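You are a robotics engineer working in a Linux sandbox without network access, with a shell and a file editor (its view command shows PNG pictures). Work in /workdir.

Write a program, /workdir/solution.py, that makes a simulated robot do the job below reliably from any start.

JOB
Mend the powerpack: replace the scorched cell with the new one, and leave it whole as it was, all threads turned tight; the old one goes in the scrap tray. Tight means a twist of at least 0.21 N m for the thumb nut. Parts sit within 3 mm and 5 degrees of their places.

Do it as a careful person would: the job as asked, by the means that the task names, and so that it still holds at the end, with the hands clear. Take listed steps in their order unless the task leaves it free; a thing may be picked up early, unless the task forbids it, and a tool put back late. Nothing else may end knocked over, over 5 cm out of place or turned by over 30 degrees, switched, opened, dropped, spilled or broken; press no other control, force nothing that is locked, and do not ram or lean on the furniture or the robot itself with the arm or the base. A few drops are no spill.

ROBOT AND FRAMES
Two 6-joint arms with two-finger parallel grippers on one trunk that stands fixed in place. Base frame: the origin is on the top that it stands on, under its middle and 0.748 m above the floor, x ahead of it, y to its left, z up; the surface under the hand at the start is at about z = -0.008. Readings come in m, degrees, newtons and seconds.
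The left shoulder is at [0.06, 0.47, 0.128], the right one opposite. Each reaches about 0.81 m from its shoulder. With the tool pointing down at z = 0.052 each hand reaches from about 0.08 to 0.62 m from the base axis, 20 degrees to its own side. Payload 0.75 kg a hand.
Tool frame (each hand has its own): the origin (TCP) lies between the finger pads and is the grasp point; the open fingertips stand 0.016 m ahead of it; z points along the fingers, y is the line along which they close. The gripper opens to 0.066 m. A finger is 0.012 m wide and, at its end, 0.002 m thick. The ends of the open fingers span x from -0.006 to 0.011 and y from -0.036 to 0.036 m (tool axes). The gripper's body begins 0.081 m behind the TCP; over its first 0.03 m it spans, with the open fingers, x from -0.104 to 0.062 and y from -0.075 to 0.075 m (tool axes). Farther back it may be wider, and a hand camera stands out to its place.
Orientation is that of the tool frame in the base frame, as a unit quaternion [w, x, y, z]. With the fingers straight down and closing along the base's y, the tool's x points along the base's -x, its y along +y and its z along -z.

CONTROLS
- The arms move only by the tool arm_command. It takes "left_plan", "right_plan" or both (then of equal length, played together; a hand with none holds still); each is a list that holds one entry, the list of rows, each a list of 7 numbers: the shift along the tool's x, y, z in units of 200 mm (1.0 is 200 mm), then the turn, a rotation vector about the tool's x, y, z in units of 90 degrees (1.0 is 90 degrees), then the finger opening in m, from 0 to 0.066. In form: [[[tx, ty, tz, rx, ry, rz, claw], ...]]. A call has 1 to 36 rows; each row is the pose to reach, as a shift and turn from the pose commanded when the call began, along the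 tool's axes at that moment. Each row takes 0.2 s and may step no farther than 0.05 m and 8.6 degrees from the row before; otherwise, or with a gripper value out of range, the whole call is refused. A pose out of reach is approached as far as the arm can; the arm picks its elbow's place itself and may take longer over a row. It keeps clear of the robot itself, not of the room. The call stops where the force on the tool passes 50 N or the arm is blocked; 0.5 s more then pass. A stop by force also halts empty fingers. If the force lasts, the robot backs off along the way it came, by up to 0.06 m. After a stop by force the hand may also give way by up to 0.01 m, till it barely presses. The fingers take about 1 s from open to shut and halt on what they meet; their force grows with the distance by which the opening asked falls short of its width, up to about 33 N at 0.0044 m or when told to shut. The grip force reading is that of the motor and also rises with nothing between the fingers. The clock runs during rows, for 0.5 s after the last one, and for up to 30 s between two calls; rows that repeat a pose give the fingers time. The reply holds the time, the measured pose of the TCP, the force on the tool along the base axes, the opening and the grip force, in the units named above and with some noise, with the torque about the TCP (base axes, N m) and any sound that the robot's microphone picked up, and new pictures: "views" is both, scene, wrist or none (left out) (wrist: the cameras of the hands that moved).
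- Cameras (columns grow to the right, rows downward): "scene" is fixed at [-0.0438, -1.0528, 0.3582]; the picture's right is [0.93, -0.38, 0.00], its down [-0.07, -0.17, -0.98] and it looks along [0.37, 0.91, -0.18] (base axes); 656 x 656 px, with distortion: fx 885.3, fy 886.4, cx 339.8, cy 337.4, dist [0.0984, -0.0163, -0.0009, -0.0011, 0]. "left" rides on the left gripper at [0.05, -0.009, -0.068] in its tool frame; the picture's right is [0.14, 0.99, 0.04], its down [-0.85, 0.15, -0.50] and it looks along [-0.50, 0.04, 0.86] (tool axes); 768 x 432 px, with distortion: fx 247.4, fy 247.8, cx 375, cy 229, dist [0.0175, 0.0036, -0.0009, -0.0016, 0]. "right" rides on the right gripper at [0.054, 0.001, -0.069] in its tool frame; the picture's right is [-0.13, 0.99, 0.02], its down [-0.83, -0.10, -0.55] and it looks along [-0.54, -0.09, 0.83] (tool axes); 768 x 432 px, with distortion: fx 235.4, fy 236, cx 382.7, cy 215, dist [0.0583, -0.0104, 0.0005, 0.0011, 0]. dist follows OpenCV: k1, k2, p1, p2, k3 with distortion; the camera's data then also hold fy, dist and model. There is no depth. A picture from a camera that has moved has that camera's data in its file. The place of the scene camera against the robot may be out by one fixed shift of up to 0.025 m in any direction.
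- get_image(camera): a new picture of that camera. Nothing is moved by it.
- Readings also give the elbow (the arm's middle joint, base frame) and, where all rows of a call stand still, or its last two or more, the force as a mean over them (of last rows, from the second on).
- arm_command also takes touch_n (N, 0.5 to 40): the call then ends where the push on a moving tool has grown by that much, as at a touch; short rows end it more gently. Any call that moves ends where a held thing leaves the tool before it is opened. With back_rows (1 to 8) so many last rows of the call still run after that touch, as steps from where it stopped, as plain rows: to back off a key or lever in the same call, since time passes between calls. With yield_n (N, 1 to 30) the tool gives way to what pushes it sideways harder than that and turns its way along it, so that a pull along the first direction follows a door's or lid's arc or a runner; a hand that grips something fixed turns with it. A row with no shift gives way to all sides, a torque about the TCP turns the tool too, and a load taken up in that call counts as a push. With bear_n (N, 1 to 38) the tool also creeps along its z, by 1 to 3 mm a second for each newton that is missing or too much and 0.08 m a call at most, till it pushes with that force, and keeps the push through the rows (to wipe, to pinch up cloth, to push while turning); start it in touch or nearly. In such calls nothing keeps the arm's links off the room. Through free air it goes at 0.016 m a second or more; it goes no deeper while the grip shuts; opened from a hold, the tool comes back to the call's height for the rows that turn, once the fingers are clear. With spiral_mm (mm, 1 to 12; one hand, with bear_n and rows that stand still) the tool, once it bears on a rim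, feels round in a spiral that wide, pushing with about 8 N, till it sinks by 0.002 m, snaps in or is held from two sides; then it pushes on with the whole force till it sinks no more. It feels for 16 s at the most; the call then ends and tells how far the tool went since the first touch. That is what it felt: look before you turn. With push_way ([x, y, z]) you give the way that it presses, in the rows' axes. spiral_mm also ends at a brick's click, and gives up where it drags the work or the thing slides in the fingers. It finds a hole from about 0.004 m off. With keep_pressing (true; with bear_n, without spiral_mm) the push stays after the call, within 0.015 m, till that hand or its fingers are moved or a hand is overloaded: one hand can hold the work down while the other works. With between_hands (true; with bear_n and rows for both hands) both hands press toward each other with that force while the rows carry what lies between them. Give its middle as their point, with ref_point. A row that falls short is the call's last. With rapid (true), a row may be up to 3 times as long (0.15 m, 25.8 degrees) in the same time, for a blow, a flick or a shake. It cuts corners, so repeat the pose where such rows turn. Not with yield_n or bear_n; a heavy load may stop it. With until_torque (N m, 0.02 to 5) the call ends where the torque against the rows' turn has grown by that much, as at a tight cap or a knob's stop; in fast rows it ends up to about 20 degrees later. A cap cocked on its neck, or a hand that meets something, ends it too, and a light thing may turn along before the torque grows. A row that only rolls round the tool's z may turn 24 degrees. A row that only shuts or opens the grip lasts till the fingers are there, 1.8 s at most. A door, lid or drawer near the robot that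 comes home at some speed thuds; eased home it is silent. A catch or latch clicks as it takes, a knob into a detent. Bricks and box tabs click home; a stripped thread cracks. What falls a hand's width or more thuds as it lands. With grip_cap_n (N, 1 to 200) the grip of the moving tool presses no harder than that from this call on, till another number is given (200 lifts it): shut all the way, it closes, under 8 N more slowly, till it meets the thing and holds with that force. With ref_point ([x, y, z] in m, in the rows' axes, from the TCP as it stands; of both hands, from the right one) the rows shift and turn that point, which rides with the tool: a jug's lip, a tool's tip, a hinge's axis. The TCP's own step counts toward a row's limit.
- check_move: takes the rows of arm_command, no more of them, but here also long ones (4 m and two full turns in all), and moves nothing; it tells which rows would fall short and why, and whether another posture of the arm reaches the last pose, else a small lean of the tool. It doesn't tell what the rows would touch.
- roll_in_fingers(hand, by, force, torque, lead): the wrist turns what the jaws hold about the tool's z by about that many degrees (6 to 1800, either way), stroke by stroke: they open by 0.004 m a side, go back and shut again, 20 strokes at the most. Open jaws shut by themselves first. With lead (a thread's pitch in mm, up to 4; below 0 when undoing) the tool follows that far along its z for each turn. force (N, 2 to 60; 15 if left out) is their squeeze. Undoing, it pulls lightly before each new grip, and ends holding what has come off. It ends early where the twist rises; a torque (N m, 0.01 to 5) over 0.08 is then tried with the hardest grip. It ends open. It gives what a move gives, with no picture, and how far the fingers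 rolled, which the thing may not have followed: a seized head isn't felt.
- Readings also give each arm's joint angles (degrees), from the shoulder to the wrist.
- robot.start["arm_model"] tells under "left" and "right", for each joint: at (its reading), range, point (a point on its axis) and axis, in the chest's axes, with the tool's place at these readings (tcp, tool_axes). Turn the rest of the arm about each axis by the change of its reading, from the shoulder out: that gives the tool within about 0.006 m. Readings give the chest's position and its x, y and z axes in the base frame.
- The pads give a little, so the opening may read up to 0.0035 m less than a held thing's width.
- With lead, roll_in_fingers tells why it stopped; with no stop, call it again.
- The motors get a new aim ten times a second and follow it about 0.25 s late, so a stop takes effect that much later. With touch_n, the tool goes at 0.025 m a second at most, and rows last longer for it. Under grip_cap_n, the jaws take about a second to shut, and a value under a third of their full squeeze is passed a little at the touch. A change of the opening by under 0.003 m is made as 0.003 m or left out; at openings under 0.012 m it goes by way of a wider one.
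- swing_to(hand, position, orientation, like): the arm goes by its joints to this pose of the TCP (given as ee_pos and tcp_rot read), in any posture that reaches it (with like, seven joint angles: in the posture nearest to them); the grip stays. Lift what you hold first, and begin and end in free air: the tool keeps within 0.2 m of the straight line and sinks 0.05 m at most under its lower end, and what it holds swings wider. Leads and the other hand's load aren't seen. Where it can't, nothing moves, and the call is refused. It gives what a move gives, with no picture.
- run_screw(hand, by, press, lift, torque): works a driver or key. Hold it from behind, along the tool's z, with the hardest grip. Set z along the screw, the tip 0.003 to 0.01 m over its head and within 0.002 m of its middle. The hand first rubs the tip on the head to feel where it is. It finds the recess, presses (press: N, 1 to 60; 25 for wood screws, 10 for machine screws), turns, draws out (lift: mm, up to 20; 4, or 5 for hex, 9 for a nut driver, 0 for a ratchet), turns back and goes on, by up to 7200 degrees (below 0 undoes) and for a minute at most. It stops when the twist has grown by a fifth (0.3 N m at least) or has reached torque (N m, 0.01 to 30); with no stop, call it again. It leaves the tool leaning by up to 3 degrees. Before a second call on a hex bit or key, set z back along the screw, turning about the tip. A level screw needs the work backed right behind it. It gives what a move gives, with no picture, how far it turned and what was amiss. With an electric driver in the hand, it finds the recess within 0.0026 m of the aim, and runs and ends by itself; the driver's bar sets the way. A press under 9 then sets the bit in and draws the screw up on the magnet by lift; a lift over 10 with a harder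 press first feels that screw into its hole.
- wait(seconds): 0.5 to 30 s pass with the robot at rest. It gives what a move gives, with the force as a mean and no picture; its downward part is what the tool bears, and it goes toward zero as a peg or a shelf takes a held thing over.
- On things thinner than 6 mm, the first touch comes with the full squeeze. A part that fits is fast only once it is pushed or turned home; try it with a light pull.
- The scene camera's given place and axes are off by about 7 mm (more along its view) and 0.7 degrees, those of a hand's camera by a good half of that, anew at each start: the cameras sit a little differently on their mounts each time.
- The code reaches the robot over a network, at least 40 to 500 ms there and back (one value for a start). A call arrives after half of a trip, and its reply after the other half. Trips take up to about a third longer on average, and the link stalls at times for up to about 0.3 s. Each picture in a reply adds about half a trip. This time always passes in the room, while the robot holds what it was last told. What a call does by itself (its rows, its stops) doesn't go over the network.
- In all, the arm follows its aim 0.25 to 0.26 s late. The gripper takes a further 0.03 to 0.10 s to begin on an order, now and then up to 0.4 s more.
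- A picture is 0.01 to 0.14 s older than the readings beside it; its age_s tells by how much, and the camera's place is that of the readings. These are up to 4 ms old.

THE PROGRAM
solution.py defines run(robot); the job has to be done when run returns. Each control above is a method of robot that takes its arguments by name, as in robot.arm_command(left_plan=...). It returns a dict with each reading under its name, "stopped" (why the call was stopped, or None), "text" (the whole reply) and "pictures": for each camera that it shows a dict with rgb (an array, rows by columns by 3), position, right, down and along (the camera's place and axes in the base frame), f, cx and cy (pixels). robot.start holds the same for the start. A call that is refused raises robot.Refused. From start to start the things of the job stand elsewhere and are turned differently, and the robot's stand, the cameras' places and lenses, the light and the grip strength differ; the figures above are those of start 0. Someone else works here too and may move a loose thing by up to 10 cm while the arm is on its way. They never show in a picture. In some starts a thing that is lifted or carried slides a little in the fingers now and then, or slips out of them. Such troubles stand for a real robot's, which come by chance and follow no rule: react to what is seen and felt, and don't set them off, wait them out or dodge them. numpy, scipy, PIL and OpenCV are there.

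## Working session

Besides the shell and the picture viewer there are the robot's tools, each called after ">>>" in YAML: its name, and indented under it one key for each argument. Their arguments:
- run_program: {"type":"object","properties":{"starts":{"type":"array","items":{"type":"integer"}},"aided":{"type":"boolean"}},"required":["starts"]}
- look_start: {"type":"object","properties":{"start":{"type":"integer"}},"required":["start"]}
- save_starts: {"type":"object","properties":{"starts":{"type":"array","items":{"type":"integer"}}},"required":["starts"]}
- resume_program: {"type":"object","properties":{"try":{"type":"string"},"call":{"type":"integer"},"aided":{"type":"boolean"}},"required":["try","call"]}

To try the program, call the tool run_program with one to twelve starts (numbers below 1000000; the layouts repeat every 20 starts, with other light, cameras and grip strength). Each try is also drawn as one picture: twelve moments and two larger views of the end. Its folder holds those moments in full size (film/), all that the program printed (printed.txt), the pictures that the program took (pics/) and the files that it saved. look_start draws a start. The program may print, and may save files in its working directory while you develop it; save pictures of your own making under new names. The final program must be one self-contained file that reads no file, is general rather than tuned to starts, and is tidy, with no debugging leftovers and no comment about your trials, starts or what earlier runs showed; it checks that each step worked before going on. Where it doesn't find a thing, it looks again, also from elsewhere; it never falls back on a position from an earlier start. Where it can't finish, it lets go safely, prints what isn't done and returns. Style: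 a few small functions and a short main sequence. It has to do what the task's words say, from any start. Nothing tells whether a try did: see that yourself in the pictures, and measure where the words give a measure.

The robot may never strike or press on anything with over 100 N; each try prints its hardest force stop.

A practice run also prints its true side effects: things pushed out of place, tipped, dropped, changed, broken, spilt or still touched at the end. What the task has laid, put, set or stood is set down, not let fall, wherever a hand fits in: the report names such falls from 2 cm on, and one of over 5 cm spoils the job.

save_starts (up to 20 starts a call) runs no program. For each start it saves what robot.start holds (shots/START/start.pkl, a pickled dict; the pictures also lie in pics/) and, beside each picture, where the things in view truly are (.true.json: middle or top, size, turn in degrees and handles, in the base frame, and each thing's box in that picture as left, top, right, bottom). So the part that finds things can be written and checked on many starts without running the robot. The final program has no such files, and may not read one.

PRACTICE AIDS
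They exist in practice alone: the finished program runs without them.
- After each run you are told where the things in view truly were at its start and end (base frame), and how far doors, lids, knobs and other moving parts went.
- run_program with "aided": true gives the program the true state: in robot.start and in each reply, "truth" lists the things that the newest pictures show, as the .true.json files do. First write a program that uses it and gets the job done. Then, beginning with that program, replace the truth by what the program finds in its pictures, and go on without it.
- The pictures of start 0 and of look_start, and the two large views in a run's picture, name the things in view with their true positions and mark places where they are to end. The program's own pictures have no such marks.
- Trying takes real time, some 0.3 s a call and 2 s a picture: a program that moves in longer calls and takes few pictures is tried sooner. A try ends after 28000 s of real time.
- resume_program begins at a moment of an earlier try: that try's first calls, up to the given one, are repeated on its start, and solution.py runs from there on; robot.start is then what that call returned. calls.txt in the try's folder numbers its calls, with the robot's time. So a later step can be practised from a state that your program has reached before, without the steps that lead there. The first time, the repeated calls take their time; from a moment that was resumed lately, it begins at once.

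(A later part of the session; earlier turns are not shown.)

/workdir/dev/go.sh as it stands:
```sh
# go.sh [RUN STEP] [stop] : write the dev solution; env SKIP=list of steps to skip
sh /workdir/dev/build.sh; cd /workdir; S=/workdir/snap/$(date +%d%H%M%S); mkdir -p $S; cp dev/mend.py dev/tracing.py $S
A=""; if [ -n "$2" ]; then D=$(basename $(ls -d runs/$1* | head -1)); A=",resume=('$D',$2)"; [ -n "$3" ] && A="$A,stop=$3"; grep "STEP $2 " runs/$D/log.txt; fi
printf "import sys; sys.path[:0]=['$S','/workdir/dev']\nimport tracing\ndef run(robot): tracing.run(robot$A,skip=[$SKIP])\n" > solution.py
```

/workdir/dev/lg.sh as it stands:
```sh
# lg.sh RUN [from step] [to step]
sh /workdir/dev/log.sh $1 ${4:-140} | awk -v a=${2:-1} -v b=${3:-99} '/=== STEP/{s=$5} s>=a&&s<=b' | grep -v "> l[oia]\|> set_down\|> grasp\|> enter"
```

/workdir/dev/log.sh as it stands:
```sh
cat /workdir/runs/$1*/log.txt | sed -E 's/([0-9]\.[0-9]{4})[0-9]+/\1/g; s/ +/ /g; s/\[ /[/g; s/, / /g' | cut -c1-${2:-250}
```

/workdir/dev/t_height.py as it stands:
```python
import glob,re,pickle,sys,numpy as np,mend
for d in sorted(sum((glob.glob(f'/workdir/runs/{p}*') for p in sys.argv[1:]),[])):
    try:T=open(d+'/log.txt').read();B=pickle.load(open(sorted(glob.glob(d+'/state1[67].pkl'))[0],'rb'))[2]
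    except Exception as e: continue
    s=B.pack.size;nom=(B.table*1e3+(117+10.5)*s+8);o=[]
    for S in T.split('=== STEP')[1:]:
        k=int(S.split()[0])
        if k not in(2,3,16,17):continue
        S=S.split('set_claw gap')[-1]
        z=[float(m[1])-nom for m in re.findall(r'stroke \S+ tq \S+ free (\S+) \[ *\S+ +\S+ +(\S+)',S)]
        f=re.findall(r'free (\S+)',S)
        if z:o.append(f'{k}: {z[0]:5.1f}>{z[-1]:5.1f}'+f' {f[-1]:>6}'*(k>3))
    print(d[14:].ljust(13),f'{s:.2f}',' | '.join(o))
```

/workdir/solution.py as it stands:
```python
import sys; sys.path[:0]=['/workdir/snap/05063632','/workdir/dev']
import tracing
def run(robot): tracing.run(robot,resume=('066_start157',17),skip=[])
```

```bash
cd /workdir; sh dev/lg.sh 067_start157 17 18 170 | tail -50
```

```text
[600 p142] dip [-0.7 0.2 -7.9 0.6 0.3 -0. ] lag0.50
[601 p143] match nut 0.78 c1.00 d [-0. 0.2 0.1 -0.1 0.6 -0. ] err[-4.6 -2.7 2.8] tilt0 
[601 p143] check_load x1.8 z8.6 pitch-1.4
[602 p143] stroke -315 tq 0.04 free 1116 [296.7 21.3 143.3 140. ] gap 0.0278 lag[0.2 -0.5]
[606 p144] match pack 0.75 c0.76 d [-0.1 -0.1 0.1 -0. 0. 0. ] err[-4.8 -1.7 1.6] tilt0 
[609 p145] match nut 0.79 c1.00 d [-0.5 0.5 5.3 0. -0.1 13.3] err[-4.3 -2.3 3.4] tilt0 
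[611 p145] settle [-0.2 -0.1 0. -0.7 -0.4 0.1]
[613 p145] dip [-0.4 0.3 -0.1 -0.7 -0.2 0.1] lag0.14
[614 p145] set_claw gap 0.0278
[615 p145] stroke -1116 tq 0.06 free 802 [294. 22.3 140.6 140.1] gap 0.0278 lag[-0.7 -0.3]
[617 p145] stroke -802 tq 0.08 free 487 [295.2 22.2 139.4 140.2] gap 0.0278 lag[-1.5 -0.4]
[619 p145] stroke -487 tq 0.1 free 172 [295.2 22.4 139.3 140.2] gap 0.0278 lag[-1.5 -0.3]
[621 p145] stroke -172 tq 0.05 free 0 [295. 22.3 140.3 -76.8] gap 0.0278 lag[-2.2 -0.3]
[622 p145] stroke -18 tq 0.07 free -18 [295.6 22.5 140. -94.7] gap 0.0278 lag[-1.5 -0.4]
[623 p145] stroke -18 tq 0.08 free -36 [295.7 22.3 139.6 -112.7] gap 0.0278 lag[-1.7 -0.5]
[624 p145] stroke -18 tq 0.05 free -54 [295.4 22.4 139.3 -130.7] gap 0.0278 lag[-2. -0.4]
[625 p145] stroke -18 tq 0.05 free -72 [295.2 22.7 139.2 -148.9] gap 0.0278 lag[-2.3 -0.3]
[626 p145] stroke -18 tq 0.06 free -90 [295.5 23.2 139.1 -167. ] gap 0.0278 lag[-2.2 -0.2]
[627 p145] stroke -18 tq 0.08 free -108 [295.9 23.3 138.6 175.1] gap 0.0278 lag[-2.2 -0.2]
[628 p145] stroke -18 tq 0.02 free -126 [295.7 23.5 138.5 157.3] gap 0.0278 lag[-2.3 -0.5]
[629 p145] stroke -18 tq 0.04 free -143 [295.9 23.7 138.3 140.2] gap 0.0278 lag[-2.1 -0.3]
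[631 p145] stroke -18 tq 0.04 free -161 [296.6 23.2 140.8 77.5] gap 0.0278 lag[-1.1 -0.6]
[632 p145] stroke -18 tq 0.08 free -179 [296.3 23.1 140.8 59.4] gap 0.0278 lag[-1.2 -0.4]
[633 p145] stroke -18 tq 0.05 free -197 [296.2 23.1 140.8 41.3] gap 0.0278 lag[-1.1 -0.3]
[634 p145] stroke -18 tq 0.03 free -215 [296.2 23. 140.8 23.2] gap 0.0278 lag[-1.1 -0.3]
[635 p145] stroke -18 tq 0.06 free -233 [296.1 23. 140.8 5.1] gap 0.0278 lag[-1.1 -0.1]
[636 p145] stroke -18 tq 0.07 free -251 [296.1 22.9 140.8 -12.9] gap 0.0278 lag[-1.1 -0.2]
[637 p145] stroke -18 tq 0.05 free -269 [296. 22.8 140.9 -30.8] gap 0.0278 lag[-1.1 -0.3]
[638 p145] stroke -18 tq 0.06 free -287 [295.8 22.7 140.9 -48.8] gap 0.0278 lag[-1.1 -0.4]
[639 p145] stroke -18 tq 0.03 free -305 [295.7 22.7 140.9 -66.4] gap 0.0278 lag[-1.1 -0.7]
[640 p145] stroke -18 tq 0.06 free -323 [295.6 22.6 140.9 -84.5] gap 0.0278 lag[-1.1 -0.7]
[641 p145] stroke -18 tq 0.04 free -341 [295.6 22.8 140.8 -102.7] gap 0.0278 lag[-1.1 -0.4]
[642 p145] stroke -18 tq 0.09 free -359 [295.5 22.7 140.8 -120.6] gap 0.0278 lag[-1.1 -0.5]
[643 p145] stroke -18 tq 0.08 free -377 [295.7 22.8 140.8 -138.7] gap 0.0278 lag[-1.1 -0.4]
[644 p145] stroke -18 tq 0.04 free -395 [295.8 23. 140.8 -156.4] gap 0.0278 lag[-1.1 -0.7]
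[645 p145] stroke -18 tq 0.06 free -413 [295.7 23.1 140.8 -174.8] gap 0.0278 lag[-1.1 -0.4]
[646 p145] stroke -18 tq 0.07 free -431 [295.4 22.9 140.7 167.2] gap 0.0278 lag[-1.2 -0.4]
[647 p145] stroke -18 tq 0.03 free -449 [295.8 22.9 140.3 149.3] gap 0.0278 lag[-1.2 -0.4]
[648 p145] stroke -18 tq 0.06 free -458 [295.9 23. 140.3 140.4] gap 0.0278 lag[-1.5 -0.5]
[650 p145] stroke -18 tq 0.08 free -476 [296.4 22.8 140.2 77.5] gap 0.0278 lag[-1.6 -0.6]
[651 p145] stroke -18 tq 0.16 free -494 [296.2 22.7 140.2 59.7] gap 0.0278 lag[-1.6 -0.7]
[652 p145] stroke -18 tq 0.44 free -512 [295.9 22.9 140.1 42.5] gap 0.0278 lag[-1.6 -1.6]
[653 p145] === STEP 18 put_pack_back t1735 cpu14
[656 p146] match pack 0.77 c0.69 d [-0.1 -0. 0.1 -0. 0. 0. ] err[-4.8 -1.3 2.3] tilt0 
[658 p147] match pack 0.61 c0.40 d [0. 0. -0. 0. -0. -0.] err[-4.7 -0.7 1.6] tilt0 
[661 p147] settle [0. 0.1 0. -0. -0.2 -0.1]
[663 p147] dip [-0.4 -0.2 -0.2 -0.1 -0.1 -0.1] lag-0.09
[664 p147] set_claw gap 0.0595
[665 p147] haul [-0. 2.5 -0. -0. 0. 0.6] lag-0.85
[668 p148] match pack 0.84 c0.86 d [-0. -0. -0. -0. 0. 0.] err[-5.1 -0.6 1.9] tilt0 
```

```bash
cd /workdir/dev; time timeout 560 python dry.py "[0,4,17]" "[2]" 0.12 0.03 2>&1 | tail -40; cd ..; sh dev/go.sh; cat solution.py
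```

```text
0 2 ok 21s rows 2137 looks 100 drags 0 least -5 scrap old cell right [ 309. -475.  310.] [] 0 
4 2 ok 14s rows 1847 looks 103 drags 0 least 2 put on handle left [300. 226.  90.] [] 2 
17 2 ok 57s rows 3164 looks 128 drags 0 least 0 put on handle left [350. 106.  96.] [] 3 
import sys; sys.path[:0]=['/workdir/snap/05070727','/workdir/dev']
import tracing
def run(robot): tracing.run(robot,skip=[])
real	1m31.946s
user	1m31.989s
sys	0m0.092s
```

>>> run_program:
  starts: [177,169,170,171,172,173,175,181]
  aided: true

```text
start 177: the program ran to its end; ended at 2000 s after 661 calls; force stops 0; side effects: none; picture: runs/068_start177/film.png
truly, at the start (base frame, m): powerpack base middle [0.316, -0.011, 0.06], turned -98.0 degrees; cell middle [0.073, -0.294, 0.025], turned 7.0 degrees; pack hood middle [0.316, -0.011, 0.054], turned -98.0 degrees; carrying handle middle [0.316, -0.011, 0.126], turned -98.0 degrees; thumb nut middle [0.328, 0.083, 0.127], turned 132.0 degrees; thumb nut middle [0.303, -0.104, 0.125], turned -98.0 degrees; scrap tray middle [0.177, -0.03, 0.005], turned 123.0 degrees; leaflet middle [0.579, -0.003, 0.121], turned -96.0 degrees; mug middle [-0.016, -0.24, 0.038], turned 174.0 degrees
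truly, at the end (base frame, m): powerpack base middle [0.32, -0.01, 0.06], turned -97.0 degrees; pack hood middle [0.319, -0.009, 0.054], turned -97.0 degrees; carrying handle middle [0.319, -0.01, 0.126], turned -97.0 degrees; thumb nut middle [0.331, 0.084, 0.125], turned -110.0 degrees; thumb nut middle [0.308, -0.104, 0.125], turned -37.0 degrees; scorched cell middle [0.176, -0.039, 0.029], turned -76.0 degrees; pack scrap top [0.177, -0.03, -0.006], turned 123.0 degrees

start 169: the program ran to its end; ended at 1973 s after 679 calls; force stops 0; side effects: none; picture: runs/068_start169/film.png
truly, at the start (base frame, m): powerpack base middle [0.363, 0.071, 0.065], turned -145.0 degrees; cell middle [0.201, 0.047, 0.032], turned 156.0 degrees; pack hood middle [0.363, 0.071, 0.06], turned -145.0 degrees; carrying handle middle [0.363, 0.071, 0.127], turned -145.0 degrees; thumb nut middle [0.436, 0.122, 0.128], turned 170.0 degrees; thumb nut middle [0.291, 0.02, 0.126], turned -145.0 degrees; pack scrap top [0.404, -0.156, 0.004], turned -121.0 degrees; scrap tray middle [0.404, -0.156, 0.015], turned -121.0 degrees; leaflet middle [0.604, 0.111, 0.141], turned -87.0 degrees; mug middle [0.043, -0.214, 0.047], turned -131.0 degrees
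truly, at the end (base frame, m): powerpack base middle [0.36, 0.07, 0.065], turned -144.0 degrees; pack hood middle [0.361, 0.071, 0.06], turned -144.0 degrees; carrying handle middle [0.361, 0.07, 0.127], turned -144.0 degrees; thumb nut middle [0.432, 0.122, 0.126], turned -18.0 degrees; thumb nut middle [0.288, 0.018, 0.126], turned 59.0 degrees; scorched cell middle [0.416, -0.152, 0.036], turned -4.0 degrees; pack scrap top [0.405, -0.154, 0.004], turned -121.0 degrees; scrap tray middle [0.405, -0.154, 0.015], turned -121.0 degrees

start 170: the program ran to its end; ended at 1916 s after 716 calls; force stops 0; side effects: none; picture: runs/068_start170/film.png
truly, at the start (base frame, m): powerpack base middle [0.252, 0.075, 0.067], turned -140.0 degrees; cell middle [0.209, -0.116, 0.032], turned 169.0 degrees; pack hood middle [0.252, 0.075, 0.061], turned -140.0 degrees; carrying handle middle [0.252, 0.075, 0.132], turned -140.0 degrees; thumb nut middle [0.324, 0.136, 0.132], turned -140.0 degrees; thumb nut middle [0.179, 0.014, 0.132], turned -140.0 degrees; pack scrap top [0.22, -0.213, 0.001], turned -92.0 degrees; leaflet middle [0.468, 0.008, 0.125], turned -97.0 degrees; scrap tray middle [0.22, -0.213, 0.012], turned -92.0 degrees
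truly, at the end (base frame, m): powerpack base middle [0.253, 0.075, 0.067], turned -139.0 degrees; pack hood middle [0.253, 0.076, 0.061], turned -139.0 degrees; carrying handle middle [0.253, 0.075, 0.132], turned -139.0 degrees; thumb nut middle [0.325, 0.137, 0.132], turned -42.0 degrees; thumb nut middle [0.182, 0.013, 0.132], turned -20.0 degrees; scorched cell middle [0.223, -0.211, 0.036], turned -104.0 degrees; pack scrap top [0.22, -0.213, 0.001], turned -92.0 degrees; scrap tray middle [0.22, -0.213, 0.012], turned -92.0 degrees

start 171: the program ran to its end; ended at 1920 s after 699 calls; force stops 0; side effects: none; picture: runs/068_start171/film.png
truly, at the start (base frame, m): powerpack base middle [0.173, 0.128, 0.054], turned -126.0 degrees; cell middle [0.236, -0.13, 0.023], turned 9.0 degrees; pack hood middle [0.173, 0.128, 0.049], turned -126.0 degrees; carrying handle middle [0.173, 0.128, 0.112], turned -126.0 degrees; thumb nut middle [0.223, 0.195, 0.113], turned 4.0 degrees; thumb nut middle [0.124, 0.061, 0.111], turned -126.0 degrees; pack scrap top [0.299, -0.233, -0.004], turned -91.0 degrees; leaflet middle [0.484, 0.097, 0.116], turned -101.0 degrees; scrap tray middle [0.299, -0.233, 0.007], turned -91.0 degrees
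truly, at the end (base frame, m): powerpack base middle [0.172, 0.128, 0.054], turned -126.0 degrees; pack hood middle [0.172, 0.128, 0.049], turned -126.0 degrees; carrying handle middle [0.172, 0.128, 0.112], turned -126.0 degrees; thumb nut middle [0.222, 0.195, 0.111], turned 36.0 degrees; thumb nut middle [0.123, 0.06, 0.111], turned -68.0 degrees; scorched cell middle [0.306, -0.228, 0.027], turned -6.0 degrees; pack scrap top [0.301, -0.232, -0.004], turned -91.0 degrees; scrap tray middle [0.301, -0.232, 0.007], turned -91.0 degrees

start 172: the program ran to its end; ended at 1691 s after 685 calls; force stops 0; side effects: none; picture: runs/068_start172/film.png
truly, at the start (base frame, m): powerpack base middle [0.292, 0.136, 0.059], turned -10.0 degrees; cell middle [0.054, -0.295, 0.025], turned -134.0 degrees; pack hood middle [0.292, 0.136, 0.053], turned -10.0 degrees; carrying handle middle [0.292, 0.136, 0.124], turned -10.0 degrees; thumb nut middle [0.2, 0.152, 0.123], turned -10.0 degrees; thumb nut middle [0.384, 0.12, 0.123], turned -10.0 degrees; pack scrap top [0.265, -0.021, -0.006], turned 93.0 degrees; scrap tray middle [0.265, -0.021, 0.005], turned 93.0 degrees
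truly, at the end (base frame, m): powerpack base middle [0.288, 0.135, 0.059], turned -10.0 degrees; pack hood middle [0.288, 0.135, 0.053], turned -10.0 degrees; carrying handle middle [0.288, 0.135, 0.124], turned -10.0 degrees; thumb nut middle [0.196, 0.151, 0.123], turned 153.0 degrees; thumb nut middle [0.38, 0.118, 0.123], turned 172.0 degrees; scorched cell middle [0.266, -0.024, 0.029], turned 113.0 degrees; pack scrap top [0.265, -0.021, -0.006], turned 93.0 degrees

start 173: the program ran to its end; ended at 2233 s after 740 calls; force stops 0; side effects: none; picture: runs/068_start173/film.png
truly, at the start (base frame, m): powerpack base middle [0.128, 0.121, 0.053], turned -102.0 degrees; cell middle [0.145, -0.073, 0.022], turned 95.0 degrees; pack hood middle [0.128, 0.121, 0.048], turned -102.0 degrees; carrying handle middle [0.128, 0.121, 0.111], turned -102.0 degrees; thumb nut middle [0.145, 0.203, 0.11], turned -102.0 degrees; thumb nut middle [0.111, 0.04, 0.11], turned -102.0 degrees; pack scrap top [0.412, -0.201, -0.005], turned -74.0 degrees; leaflet middle [0.456, 0.143, 0.123], turned -94.0 degrees; scrap tray middle [0.412, -0.201, 0.006], turned -74.0 degrees; mug middle [0.042, -0.241, 0.039], turned -113.0 degrees
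truly, at the end (base frame, m): powerpack base middle [0.127, 0.123, 0.053], turned -101.0 degrees; pack hood middle [0.126, 0.124, 0.048], turned -101.0 degrees; carrying handle middle [0.126, 0.123, 0.111], turned -101.0 degrees; thumb nut middle [0.142, 0.204, 0.11], turned 145.0 degrees; thumb nut middle [0.111, 0.041, 0.11], turned 134.0 degrees; scorched cell middle [0.418, -0.199, 0.026], turned 139.0 degrees; pack scrap top [0.412, -0.201, -0.005], turned -74.0 degrees; scrap tray middle [0.412, -0.201, 0.006], turned -74.0 degrees; leaflet middle [0.456, 0.143, 0.123], turned -94.0 degrees; mug middle [0.042, -0.241, 0.039], turned -113.0 degrees
scrap old cell: out of reach
put on handle: the handle does not come to rest where it should

start 175: the program ran to its end; ended at 1827 s after 707 calls; force stops 0; side effects: none; picture: runs/068_start175/film.png
truly, at the start (base frame, m): powerpack base middle [0.297, 0.04, 0.059], turned -110.0 degrees; cell middle [0.099, -0.273, 0.028], turned -74.0 degrees; pack hood middle [0.297, 0.04, 0.053], turned -110.0 degrees; carrying handle middle [0.297, 0.04, 0.117], turned -110.0 degrees; thumb nut middle [0.325, 0.12, 0.119], turned -79.0 degrees; thumb nut middle [0.268, -0.04, 0.118], turned 139.0 degrees; pack scrap top [0.156, 0.11, 0.0], turned -100.0 degrees; leaflet middle [0.53, 0.097, 0.134], turned -89.0 degrees; scrap tray middle [0.156, 0.11, 0.01], turned -100.0 degrees
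truly, at the end (base frame, m): powerpack base middle [0.295, 0.038, 0.059], turned -109.0 degrees; pack hood middle [0.295, 0.039, 0.053], turned -109.0 degrees; carrying handle middle [0.295, 0.039, 0.117], turned -109.0 degrees; thumb nut middle [0.323, 0.118, 0.117], turned -104.0 degrees; thumb nut middle [0.267, -0.042, 0.117], turned 148.0 degrees; scorched cell middle [0.159, 0.108, 0.031], turned -81.0 degrees; pack scrap top [0.156, 0.11, 0.0], turned -100.0 degrees
put on hood: the hood has moved

start 181: the program ran to its end; ended at 2431 s after 781 calls; force stops 0; side effects: none; picture: runs/068_start181/film.png
truly, at the start (base frame, m): powerpack base middle [0.177, 0.019, 0.059], turned -90.0 degrees; cell middle [0.354, -0.132, 0.026], turned -136.0 degrees; pack hood middle [0.177, 0.019, 0.053], turned -90.0 degrees; carrying handle middle [0.177, 0.019, 0.122], turned -90.0 degrees; thumb nut middle [0.176, 0.11, 0.123], turned -88.0 degrees; thumb nut middle [0.177, -0.072, 0.122], turned 115.0 degrees; pack scrap top [0.336, 0.028, -0.004], turned -36.0 degrees; scrap tray middle [0.336, 0.028, 0.006], turned -36.0 degrees; leaflet middle [0.562, 0.119, 0.135], turned -80.0 degrees; mug middle [0.096, -0.243, 0.04], turned 159.0 degrees
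truly, at the end (base frame, m): powerpack base middle [0.174, 0.018, 0.059], turned -90.0 degrees; pack hood middle [0.174, 0.018, 0.053], turned -90.0 degrees; carrying handle middle [0.174, 0.018, 0.122], turned -90.0 degrees; thumb nut middle [0.175, 0.109, 0.122], turned 147.0 degrees; thumb nut middle [0.174, -0.073, 0.122], turned 5.0 degrees; scorched cell middle [0.336, 0.027, 0.029], turned -56.0 degrees; pack scrap top [0.336, 0.028, -0.004], turned -36.0 degrees; mug middle [0.096, -0.243, 0.04], turned 159.0 degrees
put on hood: the hood has moved
put on handle: the handle has moved
put on handle: the handle has moved
put on handle: the handle has moved
```

```bash
cd /workdir; python dev/sum.py 068; cd dev; python t_height.py 068; cd ..; sh dev/lg.sh 068_start181 15 16 170 | head -90
```

```text
## 068_start169
[64 p29] 1 bring_pack_into_reach t184 LOW{'pack': 0.61}
[79 p32] 2 take_off nut t264 tq 0.06
[117 p36] 3 take_off nut t416 LOW{'nut': 0.49} tq 0.06
[343 p86] 12 put_on pad t1123 pecks3 wig0
[376 p95] 13 put_on board t1201 pecks4 wig0
[415 p105] 14 put_on hood t1298 pecks2 wig0
[479 p120] 16 put_on nut t1472 tq 0.06 0.18 0.35 0.41 free-805 max0.1
[570 p128] 17 put_on nut t1692 tq 0.1 0.13 0.38 0.53 free-811 max0.11
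[679 p139]  END t1972 cpu283
## 068_start170
[78 p32] 2 take_off nut t226 tq 0.07
[116 p36] 3 take_off nut t362 tq 0.06
[175 p44] 5 take_off hood t555 x2.5..2.5 z5.3..5.3 p0.4..0.5
[257 p60] 9 scrap_old_cell t782 seek1
[317 p77] 10 fit_new_cell t957 LOW{'cell': 0.48} x-0.7..3.5 z6.4..6.9 p-23.7..0.1
[506 p122] 16 put_on nut t1448 tq 0.1 0.12 0.37 0.45 free-889 max0.12
[605 p130] 17 put_on nut t1658 tq 0.04 0.07 0.38 0.45 free-889 max0.12
[716 p141]  END t1916 cpu319
## 068_start171
[66 p30] 2 take_off nut t200 tq 0.03
[104 p34] 3 take_off nut t340 tq 0.02
[164 p42] 5 take_off hood t539 x2.9..2.9 z7.1..11.7 p0.1..0.2
[289 p71] 10 fit_new_cell t901 x-0.1..4.7 z2.2..7.7 p-23.7..-0.9
[382 p95] 13 put_on board t1164 x-17.0..-16.5 z7.4..15.0 p-4.1..0.3
[464 p116] 16 put_on nut t1370 tq 0.08 0.16 0.18 0.41 free-965 max0.09
[567 p124] 17 put_on nut t1594 LOW{'pack': 0.59} tq 0.07 0.12 0.2 0.39 free-964 max0.1 seek1
[699 p139]  END t1920 cpu293
## 068_start172
[81 p32] 2 take_off nut t223 tq 0.15
[119 p36] 3 take_off nut t358 tq 0.16
[247 p60] 9 scrap_old_cell t712 LOW{'tray': 0.49} seek1
[284 p73] 10 fit_new_cell t817 x2.0..2.6 z6.3..11.4 p-41.3..0.6
[358 p90] 12 put_on pad t1010 pecks3 wig0
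[396 p99] 13 put_on board t1083 pecks2 wig0 x-18.2..-17.8 z4.5..5.3 p-0.7..1.0
[476 p121] 16 put_on nut t1250 tq 0.13 0.24 0.35 0.45 free-824 max0.14
[570 p129] 17 put_on nut t1441 tq 0.08 0.21 0.37 0.45 free-825 max0.12
[685 p140]  END t1691 cpu312
## 068_start173
[66 p30] 2 take_off nut t219 tq 0.08
[106 p34] 3 take_off nut t375 tq 0.07
[144 p38] 4 take_off handle t526 LOW{'handle': 0.49}
[237 p58] 9 scrap_old_cell t818 LOW{'old cell': 0.0} x-16.4..2.8 z-6.5..7.5 p-42.1..0.1 [271 p66] out of reach seek1
[328 p80] 10 fit_new_cell t1137 pecks3 wig0 x-0.2..0.5 z3.8..4.5 p0.1..0.6
[390 p95] 12 put_on pad t1301 pecks2 wig0
[426 p103] 13 put_on board t1396 pecks3 wig0
[487 p119] 15 put_on handle t1563 LOW{'handle': 0.5} x3.4..4.3 z8.1..13.6 p0.3..2.8 [515 p126] the handle does not come to rest where it should
[551 p135] 16 put_on nut t1746 tq 0.07 0.13 0.26 0.45 free-740 max0.11
[643 p143] 17 put_on nut t1979 tq 0.12 0.29 0.33 0.42 free-740 max0.09
[740 p152]  END t2233 cpu324
## 068_start175
[81 p32] 2 take_off nut t234 tq 0.06
[119 p36] 3 take_off nut t370 tq 0.06
[254 p60] 9 scrap_old_cell t788 LOW{'old cell': 0.5}
[282 p69] 10 fit_new_cell t855 LOW{'cell': 0.53}
[414 p100] 14 put_on hood t1179 [421 p103] the hood has moved
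[478 p117] 16 put_on nut t1337 tq 0.04 0.18 0.28 0.46 free-993 max0.1
[586 p125] 17 put_on nut t1561 tq 0.03 0.1 0.28 0.47 free-1000 max0.1
[707 p136]  END t1827 cpu314
## 068_start177
[64 p29] 1 bring_pack_into_reach t179 LOW{'pack': 0.6}
[81 p32] 2 take_off nut t263 LOW{'nut': 0.0} tq 0.05
[122 p36] 3 take_off nut t418 tq 0.09
[253 p60] 9 scrap_old_cell t856 LOW{'old cell': 0.51}
[282 p69] 10 fit_new_cell t935 LOW{'cell': 0.0} seek1
[445 p111] 15 put_on handle t1407 pecks3 wig0
[479 p120] 16 put_on nut t1495 tq 0.07 0.04 0.21 0.41 free-508 max0.12
[556 p128] 17 put_on nut t1704 tq 0.07 0.11 0.15 0.44 free-512 max0.1 pecks3 wig0
[642 p138] 18 put_pack_back t1932 LOW{'pack': 0.59}
[661 p141]  END t2000 cpu332
## 068_start181
[78 p32] 2 take_off nut t267 tq 0.06
[117 p36] 3 take_off nut t424 tq 0.14
[246 p60] 9 scrap_old_cell t872 LOW{'pack': 0.54, 'old cell': 0.53} x2.3..2.4 z5.3..5.3 p0.5..0.6
[273 p69] 10 fit_new_cell t950 LOW{'pack': 0.57, 'cell': 0.48}
[323 p79] 11 put_on bar t1108 LOW{'pack': 0.53}
[348 p86] 12 put_on pad t1181 pecks3 wig0
[380 p95] 13 put_on board t1265 pecks3 wig0
[410 p104] 14 put_on hood t1346 [417 p107] the hood has moved
[446 p114] 15 put_on handle t1458 [459 p118] the handle has moved [481 p125] the handle has moved [503 p132] the handle has moved seek3
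[535 p142] 16 put_on nut t1795 tq 0.11 0.21 0.27 0.4 free-1114 max0.13
[649 p150] 17 put_on nut t2078 tq 0.03 0.19 0.32 0.38 free-1107 max0.11
[781 p161]  END t2431 cpu392
068_start169  1.01 2:   3.4>  9.0 | 3:   1.9>  8.9 | 16:   1.5>  1.5   -805 | 17:   1.5>  1.4   -811
068_start170  1.08 2:   2.8>  9.1 | 3:   2.3>  9.2 | 16:   2.2>  2.1   -889 | 17:   1.4>  1.5   -889
068_start171  0.95 2:   3.1>  8.6 | 3:   3.3>  8.2 | 16:   2.1>  0.8   -965 | 17:   2.1>  1.7   -964
068_start172  1.06 2:   2.8>  8.4 | 3:   2.5>  8.3 | 16:   1.8>  1.5   -824 | 17:   2.5>  1.5   -825
068_start173  0.95 2:   3.0>  8.5 | 3:   2.6>  7.4 | 16:   2.5>  0.5   -740 | 17:   0.8> -0.6   -740
068_start175  0.96 2:   0.6>  7.3 | 3:   2.4>  7.5 | 16:   1.3>  0.5   -993 | 17:   1.0> -0.4  -1000
068_start177  1.08 2:  -1.5>  6.3 | 3:   2.0>  7.1 | 16:   2.3>  0.8   -508 | 17:   2.4> -0.3   -512
068_start181  1.03 2:   2.9>  8.3 | 3:   1.8>  7.4 | 16:   2.0> -0.3  -1114 | 17:   2.4>  0.6  -1107
[446 p114] === STEP 15 put_on handle t1458 cpu268
[448 p115] match pack 0.92 c1.00 d [-0. -0. 0. -0. 0. -0.] err[8.4 6.1 3.2] tilt0 
[451 p116] match handle 0.72 c1.00 d [-0.1 0. 0.3 -0. 0.1 -0. ] err[-2.2 9.9 2.8] tilt0 
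[453 p117] match handle 0.73 c1.00 d [2.1 0. -0.1 0.1 0.8 -0. ] err[1. 12. -1.4] tilt0 
[455 p117] settle [0.2 0.3 -0. -0. 0.2 -0.1]
[457 p117] dip [0.5 -0.1 0.5 -0. 0.1 -0.1] lag-0.01
[458 p117] set_claw gap 0.0236
[459 p118] match handle 0.61 c1.00 d [-2.1 -0.3 -0.3 -0.1 0.3 0.1] err[-0.4 10.8 0.2] tilt0 
[459 p118] match handle 0.72 c1.00 d [-3.8 -0.2 -0. 0. -0.1 0.1] err[-1.9 9.9 1. ] tilt0 
[459 p118] SAID put on handle: the handle has moved
[464 p119] match pack 0.92 c1.00 d [-0. -0.2 0. -0.1 -0. -0. ] err[8.3 6.2 3.2] tilt0 
[464 p119] > seek handle t1513
[470 p122] match nut 0.74 c1.00 d [0. -0. 0. -0.1 -0.1 -0. ] err[-0.9 11.1 1.6] tilt0 mytilt0
[470 p122] match handle 0.68 c0.97 d [0. -0. 0. -0. 0. 0.] err[-1.9 9.8 0.9] tilt0 mytilt1
[470 p122] match handle 0.68 c0.97 d [0. -0. -0. -0. 0. 0.] err[-1.9 9.8 0.9] tilt0 mytilt1
[472 p123] match handle 0.72 c1.00 d [-0.2 0.1 -1.2 -0.2 0.3 0.1] err[-2.1 10. 1.9] tilt0 
[474 p124] match handle 0.73 c1.00 d [2.2 0. -0.1 0.1 0.8 -0. ] err[1.2 12. -1.1] tilt0 
[477 p124] settle [0.3 0.4 0. -0.2 -0.2 -0.1]
[479 p124] dip [-0.1 0.9 -0.2 0.1 -0.1 0.1] lag-0.11
[480 p124] set_claw gap 0.0236
[481 p125] match handle 0.61 c1.00 d [-2.3 0.9 -0.4 -0.1 0.3 0.1] err[-0.9 10.7 0.5] tilt0 
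[481 p125] match handle 0.72 c1.00 d [-3.6 1. -0.1 0. -0.1 0.2] err[-2.2 10.1 1.1] tilt0 
[481 p125] SAID put on handle: the handle has moved
[486 p126] match pack 0.93 c1.00 d [-0. -0.1 0. -0. -0. -0. ] err[8.2 6.1 3.2] tilt0 
[486 p126] > seek handle t1605
[492 p129] match nut 0.78 c1.00 d [0. -0. 0. -0.1 -0.1 -0. ] err[-1.1 11.2 2.1] tilt0 mytilt0
[492 p129] match handle 0.69 c0.98 d [-0. -0. -0. -0. 0. -0.] err[-2.5 9.9 1.2] tilt0 mytilt1
[492 p129] match handle 0.69 c0.98 d [-0. -0. 0. -0. 0. -0.] err[-2.5 9.9 1.2] tilt0 mytilt1
[494 p130] match handle 0.71 c1.00 d [0.5 -0.2 -2.2 -0.2 0. 0.2] err[-1.9 10.2 1.4] tilt0 
[496 p131] match handle 0.72 c1.00 d [2.1 0. -0.1 0. 0.8 -0. ] err[0.9 12. -1.3] tilt0 
[499 p131] settle [-0.2 0. -0. -0.2 0.2 0.1]
[501 p131] dip [0.7 -0.2 0.4 -0.2 0.1 0. ] lag0.01
[502 p131] set_claw gap 0.0236
[503 p132] match handle 0.61 c1.00 d [-2.1 -0.1 -0.3 -0.1 0.4 0.1] err[-0.5 11. 0.1] tilt0 
[503 p132] match handle 0.72 c1.00 d [-4. -0.1 0.1 -0. -0.1 0.1] err[-2.3 10. 1.1] tilt0 
[503 p132] SAID put on handle: the handle has moved
[508 p133] match pack 0.93 c1.00 d [-0. 0. -0. 0. 0. -0.] err[8.4 6.1 3.1] tilt0 
[508 p133] > seek handle t1694
[514 p136] match nut 0.78 c1.00 d [0. -0. 0. -0.1 -0. -0. ] err[-0.9 11. 1.8] tilt0 mytilt0
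[514 p136] match handle 0.69 c0.97 d [0. -0. 0. -0. 0. -0.] err[-2.3 9.8 1.1] tilt0 mytilt1
[514 p136] match handle 0.69 c0.97 d [-0. -0. 0. -0. 0. 0.] err[-2.3 9.8 1.1] tilt0 mytilt1
[516 p137] match handle 0.71 c1.00 d [0.3 -0. -2.1 -0.3 -0. 0.2] err[-2.1 10. 1.5] tilt0 
[518 p138] match handle 0.79 c1.00 d [0. 0. 0. 0. 0. -0.] err[-1. 10.7 0.3] tilt0 
[519 p138] settle [-0.4 -0.3 -0. -0.1 -0.1 0.1]
[521 p138] dip [-0.1 0.7 -0.6 0.1 0.1 0.1] lag-0.31
[522 p138] set_claw gap 0.0236
[523 p139] match handle 0.71 c1.00 d [-1.3 1.4 -0.1 -0. -0. 0.3] err[-1.6 10.2 1.1] tilt0 
[523 p139] match handle 0.64 c1.00 d [-3.6 1.4 0.1 0.1 -0.6 0.4] err[-3.8 9. 0.3] tilt0 
[525 p140] match handle 0.60 c1.00 d [0. 0.1 -0.3 -0.2 0.3 0.1] err[-0.4 10.9 2. ] tilt7 
[525 p140] check_load x3.3 z7.8 pitch-0.3
[528 p141] match handle 0.61 c0.88 d [0.1 0.1 0.1 -0.1 -0. 0.1] err[8.9 4.4 2.2] tilt0 
[528 p141] check_load x3.2 z7.8 pitch-0.2
[530 p141] settle [0. -0. -0. 0.1 -0.1 -0. ]
[531 p141] dip [0. -0.6 -6.5 0.8 0.1 -0. ] lag0.04
[532 p142] match handle 0.61 c0.82 d [0. 0.1 0. -0.1 -0.2 0.1] err[9.4 4.1 3.4] tilt1 
[532 p142] check_load x3.1 z7.8 pitch-0.0
[533 p142] slide [-0. -0.9 -2.2 0.2 0.1 -0. ] lag-2.08
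[534 p142] dip [-0. -1.1 -0.8 0.9 0.3 0. ] lag1.20
[535 p142] === STEP 16 put_on nut t1795 cpu351
[538 p143] match pack 0.80 c0.81 d [-0. -0. 0. -0. 0. 0.] err[8.1 5.8 2.7] tilt0 
[541 p144] match nut 0.78 c1.00 d [0. -0. -0. -0. -0. 0.3] err[-1.6 12.1 2.9] tilt0 
[543 p145] match nut 0.84 c1.00 d [0. -0. -0. -0. -0. -0.] err[-1.1 12.3 2.7] tilt0 
[546 p145] settle [-0.4 -0.2 -0. -0. 0.3 -0.2]
[548 p145] dip [-0.2 -0.3 -1.8 0. 0.3 -0.2] lag-0.40
[549 p145] set_claw gap 0.0266
[551 p146] match nut 0.69 c1.00 d [0.2 0.1 -1. -0.1 0.3 0. ] err[-0.4 13.6 2.9] tilt5 
[551 p146] check_load x0.6 z7.2 pitch0.0
[553 p147] match nut 0.60 c1.00 d [-0.1 0.1 0.2 -0. 0.2 0. ] err[6.3 6. 3.4] tilt0 
[553 p147] check_load x0.7 z7.0 pitch-0.1
[553 p147] match stud 0.72 c0.00 d [0.8 0.7 0. -0. -0. -0. ] 
[554 p147] settle [-0.3 0.2 -0. -0.1 0.1 -0. ]
[555 p147] dip [-0. -0.5 -5.9 0.4 0.1 0.1] lag0.53
[556 p148] match nut 0.61 c1.00 d [-0.1 0.2 -0. -0.1 0.6 0. ] err[7.2 4.8 3.2] tilt0 
[556 p148] check_load x0.8 z7.0 pitch-0.8
[557 p148] stroke -315 tq 0.08 free 1115 [185. 136.5 140. 130.9] gap 0.0266 lag[0.1 -0.4]
[561 p149] match pack 0.81 c0.87 d [0. -0. -0. -0. -0. -0.] err[8.4 5.7 2.7] tilt0 
[564 p150] match nut 0.74 c1.00 d [0.7 -0.1 7.1 -0.1 -0.1 13. ] err[7.1 5.5 3.9] tilt0 
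[568 p150] settle [0.2 -0.1 -0. -0.3 0.3 -0.3]
[570 p150] dip [-0.3 -0.1 0.4 -0.4 0.2 -0.3] lag0.09
[571 p150] set_claw gap 0.0266
[572 p150] stroke -1115 tq 0.05 free 800 [184.2 137.6 137.1 131.1] gap 0.0266 lag[-0.3 -0.1]
[574 p150] stroke -800 tq 0.07 free 485 [185.2 137.6 136.6 131.4] gap 0.0266 lag[-0.7 -0.3]
[576 p150] stroke -485 tq 0.07 free 170 [184.4 137.4 136.6 131.5] gap 0.0266 lag[-0.9 -0.4]
[578 p150] stroke -170 tq 0.04 free 0 [185.7 137.9 136.5 -83.4] gap 0.0266 lag[-1. 0.1]
[579 p150] stroke -18 tq 0.06 free -18 [185.6 137.9 136.5 -101.3] gap 0.0266 lag[-1. -0.1]
[580 p150] stroke -18 tq 0.03 free -36 [185.5 137.8 136.5 -119.4] gap 0.0266 lag[-1.1 0. ]
[581 p150] stroke -18 tq 0.08 free -54 [185.2 137.8 136.5 -137. ] gap 0.0266 lag[-1. -0.4]
[582 p150] stroke -18 tq 0.03 free -72 [185. 137.6 136.5 -155.5] gap 0.0266 lag[-1.1 0.2]
[583 p150] stroke -18 tq 0.13 free -90 [185. 137.6 136.5 -173.2] gap 0.0266 lag[-1. -0.2]
[584 p150] stroke -18 tq 0.04 free -108 [184.7 137.5 136.5 168.8] gap 0.0266 lag[-1. -0.3]
```

```bash
cd /workdir; sh dev/lg.sh 068_start173 15 16 170 | head -60; sh dev/lg.sh 068_start173 9 10 170 | head -50
```

```text
[487 p119] === STEP 15 put_on handle t1563 cpu277
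[489 p120] match pack 0.90 c1.00 d [0. -0.1 0. -0. 0. 0. ] err[2. 0.9 2.9] tilt0 
[492 p121] match handle 0.74 c1.00 d [-0. -0.1 0. -0.2 0. -0. ] err[2.9 0.6 6. ] tilt0 
[494 p122] match handle 0.87 c1.00 d [0. -0. -0. -0. 0. 0.] err[3.8 1.7 4.6] tilt0 
[498 p122] settle [0.3 0.3 0. -0.1 -0.1 0.2]
[501 p122] dip [0.5 0.6 -0.1 0. -0.1 0.1] lag0.11
[502 p122] set_claw gap 0.0215
[503 p123] match handle 0.66 c1.00 d [-0.2 0.4 -0.3 -0.3 -0.4 0.2] err[3.3 1. 3.7] tilt0 
[503 p123] match handle 0.63 c1.00 d [-2.7 0.4 0.1 -0.2 -1. 0.2] err[1. -0.3 3. ] tilt0 
[505 p124] match handle 0.65 c1.00 d [-0.3 0.2 -0.2 -0.3 -0.4 0.1] err[2.9 2.1 4.7] tilt7 
[505 p124] check_load x3.9 z8.1 pitch0.3
[508 p125] match handle 0.68 c0.97 d [0. 0.2 -0.1 -0.3 -0.2 0.1] err[2.1 0.4 3.2] tilt0 
[508 p125] check_load x3.9 z8.2 pitch0.4
[510 p125] settle [-0.4 0.2 0. -0. 0.1 -0.2]
[511 p125] dip [-0.3 0.1 -5.4 0.9 0.1 -0.1] lag0.10
[512 p126] match handle 0.50 c1.00 d [-0.5 -0.5 -5.5 0. -1.4 -0.3] err[2.4 1.1 2.9] tilt3 
[512 p126] check_load x4.2 z13.6 pitch1.8
[513 p126] slide [-0.6 0.3 0.8 -0.1 0.1 -0.5] lag0.13
[514 p126] dip [0.3 -0.1 -6.1 2.3 0.4 0.1] lag0.28
[515 p126] dip [0.6 -0.9 -1.8 2.6 0.4 0.1] lag0.70
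[515 p126] TROUBLE in set_down the handle does not come to rest where it should
[515 p126] SAID put on handle: the handle does not come to rest where it should
[516 p126] slide [-1. -0.4 -0.8 0.4 0.2 -0.1] lag-2.13
[517 p127] match handle 0.54 c1.00 d [-0.1 -0.4 0.3 0.1 0.4 -0.3] err[1.6 0.7 -7.4] tilt1 
[517 p127] check_load x4.3 z13.4 pitch1.4
[517 p127] spot [360. 530. -5.2 -0. 0. 30. ]
[520 p128] match handle 0.56 c1.00 d [-0.1 -0.4 0.1 0.2 -1.4 -0.2] err[3.2 0.7 1.3] tilt10 
[520 p128] check_load x4.3 z13.2 pitch2.8
[522 p128] dip [0.6 -0.6 -3.5 -0.3 0.9 -0. ] lag0.61
[523 p128] dip [0.7 -0.5 0.2 -0.4 1.2 -0. ] lag1.27
[528 p129] match pack 0.93 c1.00 d [-0. -0.1 -0. -0.1 0. 0. ] err[1.8 0.9 3. ] tilt0 
[530 p130] match handle 0.74 c1.00 d [-0.1 -0. 0.1 -0.1 0.1 -0. ] err[3.1 -0.2 5.7] tilt0 
[532 p131] match handle 0.87 c1.00 d [0. -0. -0. -0.1 0. 0. ] err[4.2 1.1 4.8] tilt0 
[535 p131] settle [-0.3 0.1 0. -0.4 -0.1 -0.2]
[537 p131] dip [0.2 0.4 0.2 -0.2 -0.2 -0.2] lag0.10
[538 p131] set_claw gap 0.0216
[539 p132] match handle 0.68 c1.00 d [0. 0.4 -0.1 -0.3 -0.4 0.1] err[3.9 1.5 4.1] tilt0 
[539 p132] match handle 0.66 c1.00 d [0. 0.4 -0.1 -0.3 -0.4 0.1] err[3.9 1.5 4.1] tilt0 
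[541 p133] match handle 0.67 c1.00 d [-0.1 0.2 -0.2 -0.2 -0.4 0.3] err[3.5 1.5 4.1] tilt7 
[541 p133] check_load x3.5 z8.4 pitch0.4
[544 p134] match handle 0.67 c1.00 d [0.1 0.2 0.2 -0.2 0. 0.2] err[1.9 0.1 3.2] tilt0 
[544 p134] check_load x3.5 z8.2 pitch0.3
[546 p134] settle [-0.2 0.4 0. -0. 0. -0.2]
[547 p134] dip [0.4 0.2 -6.5 0.9 0.1 -0. ] lag0.01
[548 p135] match handle 0.68 c1.00 d [-0. 0.2 -0.1 -0.2 -0.8 0.2] err[2.4 -0.3 3.1] tilt1 
[548 p135] check_load x3.4 z8.4 pitch1.2
[549 p135] slide [0.5 -0.5 -0.6 0.1 0.2 -0. ] lag-0.24
[550 p135] dip [0.8 -0.9 -0.8 1.3 0.1 0. ] lag1.20
[551 p135] === STEP 16 put_on nut t1746 cpu295
[554 p136] match pack 0.85 c0.94 d [0.1 -0. 0. -0. -0. 0. ] err[1.8 0.3 1.9] tilt0 
[556 p137] match nut 0.82 c1.00 d [-0.1 -0. 0.3 -0. -0.1 -0.1] err[3.4 1.1 7.1] tilt0 
[558 p138] match nut 0.88 c1.00 d [0. -0. -0. -0.1 -0.1 0. ] err[3.2 1.3 6.6] tilt0 
[565 p138] settle [-1.8 -0.3 0. -0.1 0.7 0.2]
[567 p138] dip [-1.4 -1. -0.6 -0.2 0.6 0.5] lag-0.08
[568 p138] set_claw gap 0.0243
[570 p139] match nut 0.71 c0.32 d [0.7 0.2 0.7 -0.1 -0.4 -0. ] err[2.8 1.7 7.3] tilt4 
[570 p139] check_load x-1.1 z7.6 pitch1.3
[572 p140] match nut 0.56 c1.00 d [-0.2 0.1 0.3 0. 0.1 -0. ] err[1.6 0.2 5. ] tilt0 
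[572 p140] check_load x-0.9 z7.4 pitch1.2
[572 p140] match stud 0.71 c0.00 d [0.3 0.6 0. -0. -0. -0. ] 
[237 p58] === STEP 9 scrap_old_cell t818 cpu199
[241 p59] match pack 0.68 c1.00 d [0.1 -0. -0.1 -0. -0. 0. ] err[2.7 0.2 2.4] tilt0 
[243 p60] find_scorched (np.float64(62.5) 10)
[243 p60] spot [60. 170. -5.2 0. 0. -20. ]
[245 p61] match pack 0.67 c1.00 d [-0. 0. 0. 0. -0. 0.] err[2.7 0.1 2.6] tilt0 
[247 p62] match old cell 0.53 c0.76 d [-0.1 1.4 -0.9 0.1 -0. 0.7] err[3.4 -0.2 3. ] tilt0 
[250 p62] settle [-0.1 0.1 0. -0. -0.1 0.2]
[253 p62] dip [-0.5 0.1 -1.3 0.1 -0.1 0.1] lag-0.05
[254 p62] set_claw gap 0.0155
[255 p62] slide [-0.2 0.5 0.2 0.4 0.1 -0. ] lag-2.26
[256 p63] match old cell 0.56 c0.93 d [0.1 0.1 0.7 0.4 0.1 0. ] err[1.5 -0.4 3.3] tilt0 
[256 p63] check_load x2.8 z5.6 pitch0.1
[258 p64] match old cell 0.60 c0.92 d [0.1 0.2 0.1 0.2 0.1 -0. ] err[3.8 -0.1 3.2] tilt8 
[258 p64] check_load x2.8 z5.6 pitch-0.0
[260 p64] dip [0.6 0.4 -0.5 -0. -0.2 -0.1] lag1.45
[264 p65] match old cell 0.70 c0.87 d [0.2 -0.1 -0.2 -0.1 -0.1 1.2] err[2.4 0.2 1.2] tilt0 
[267 p66] match old cell 0.64 c0.97 d [0.1 -0. -0. -0. -0.1 -0.2] err[2.8 -1.2 2. ] tilt0 
[269 p66] settle [-0.1 -0. 0. -0. -0.5 -0. ]
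[270 p66] arm_command right hand out of reach approached as far as the arm can: row 10 (row 10: the arm would meet the robot's body; short by 0.007 m and 1.0 degrees)
[271 p66] TROUBLE in dip out of reach
[271 p66] SAID scrap old cell: out of reach
[275 p67] match tray 0.74 c0.86 d [0. -0. -0. -0. -0.1 0. ] 
[275 p67] > seek old cell t945
[283 p70] match old cell 0.00 c0.38 d [-0. 0. 0. -0. -0. -0.] err[23.2 -7.7 3.5] tilt90 mytilt0
[283 p70] match old cell 0.71 c1.00 d [0. 0.2 -0.4 -0.2 -0. -10.1] err[2.3 0.4 3.7] tilt90 mytilt90
[286 p71] match old cell 0.70 c1.00 d [-1.4 -1.9 0.4 -0.1 0.1 -0. ] err[3. 2.2 6.2] tilt90 
[291 p71] settle [-0.1 -0. 0.1 0.4 -0.3 -0.2]
[293 p71] dip [-0.9 0.4 -0.4 0.4 -0.2 -0.2] lag0.05
[294 p71] set_claw gap 0.0155
[296 p72] match old cell 0.72 c1.00 d [4.6 0.2 0.8 -0. 0.9 -0. ] err[1.5 1.5 3.2] tilt89 
[296 p72] check_load x-16.4 z-5.6 pitch-41.2
[296 p72] spot [60. 150. -5.7 0. 0. -40. ]
[299 p73] match old cell 0.73 c1.00 d [-1.8 0.1 -0.6 -0.1 1.3 -0. ] err[3.1 2.1 2.7] tilt8 
[299 p73] check_load x-14.7 z-6.5 pitch-42.1
[301 p73] dip [0.9 1.1 -0. 0.2 -0.8 -0.2] lag0.98
[305 p74] match old cell 0.62 c0.88 d [0.2 0.1 -0.5 0. -0.1 1.4] err[3. -0.3 0.7] tilt0 
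[308 p75] match old cell 0.64 c0.95 d [0.4 -0.1 -0.3 -0.1 -0.1 -0.8] err[2.3 -1.7 1.5] tilt0 
[311 p75] settle [-0.2 -0.1 0. -0. 0.3 -0.2]
[313 p75] dip [-0.2 -0.4 -0.5 0. 0.2 -0.2] lag-0.33
[314 p75] set_claw gap 0.0155
[316 p76] match old cell 0.64 c1.00 d [-0.1 0.3 0.3 0.1 -0.2 0. ] err[2.6 -1.7 2. ] tilt4 
[316 p76] check_load x2.0 z7.5 pitch-23.9
[318 p77] match tray 0.82 c0.73 d [0. -0. -0. -0.1 0. -0. ] 
[320 p78] match old cell 0.65 c1.00 d [-0.1 0.2 0. 0.1 0. 0. ] err[4.4 -1.7 3.3] tilt5 
[320 p78] check_load x2.0 z7.5 pitch-23.9
[322 p78] dip [0. -0.3 -0.7 -0.1 -0.1 0.1] lag1.00
[326 p79] match tray 0.82 c0.81 d [-0. -0. -0. -0. 0. 0.] 
[328 p80] match old cell 0.78 c0.97 d [-0.1 0. 0.2 -0. -0. 1.1] err[5. -0.5 1. ] tilt0 
[328 p80] === STEP 10 fit_new_cell t1137 cpu241
[331 p81] match pack 0.69 c1.00 d [-0. -0. -0. -0. 0. -0.] err[2.9 0.1 2.3] tilt0 
```

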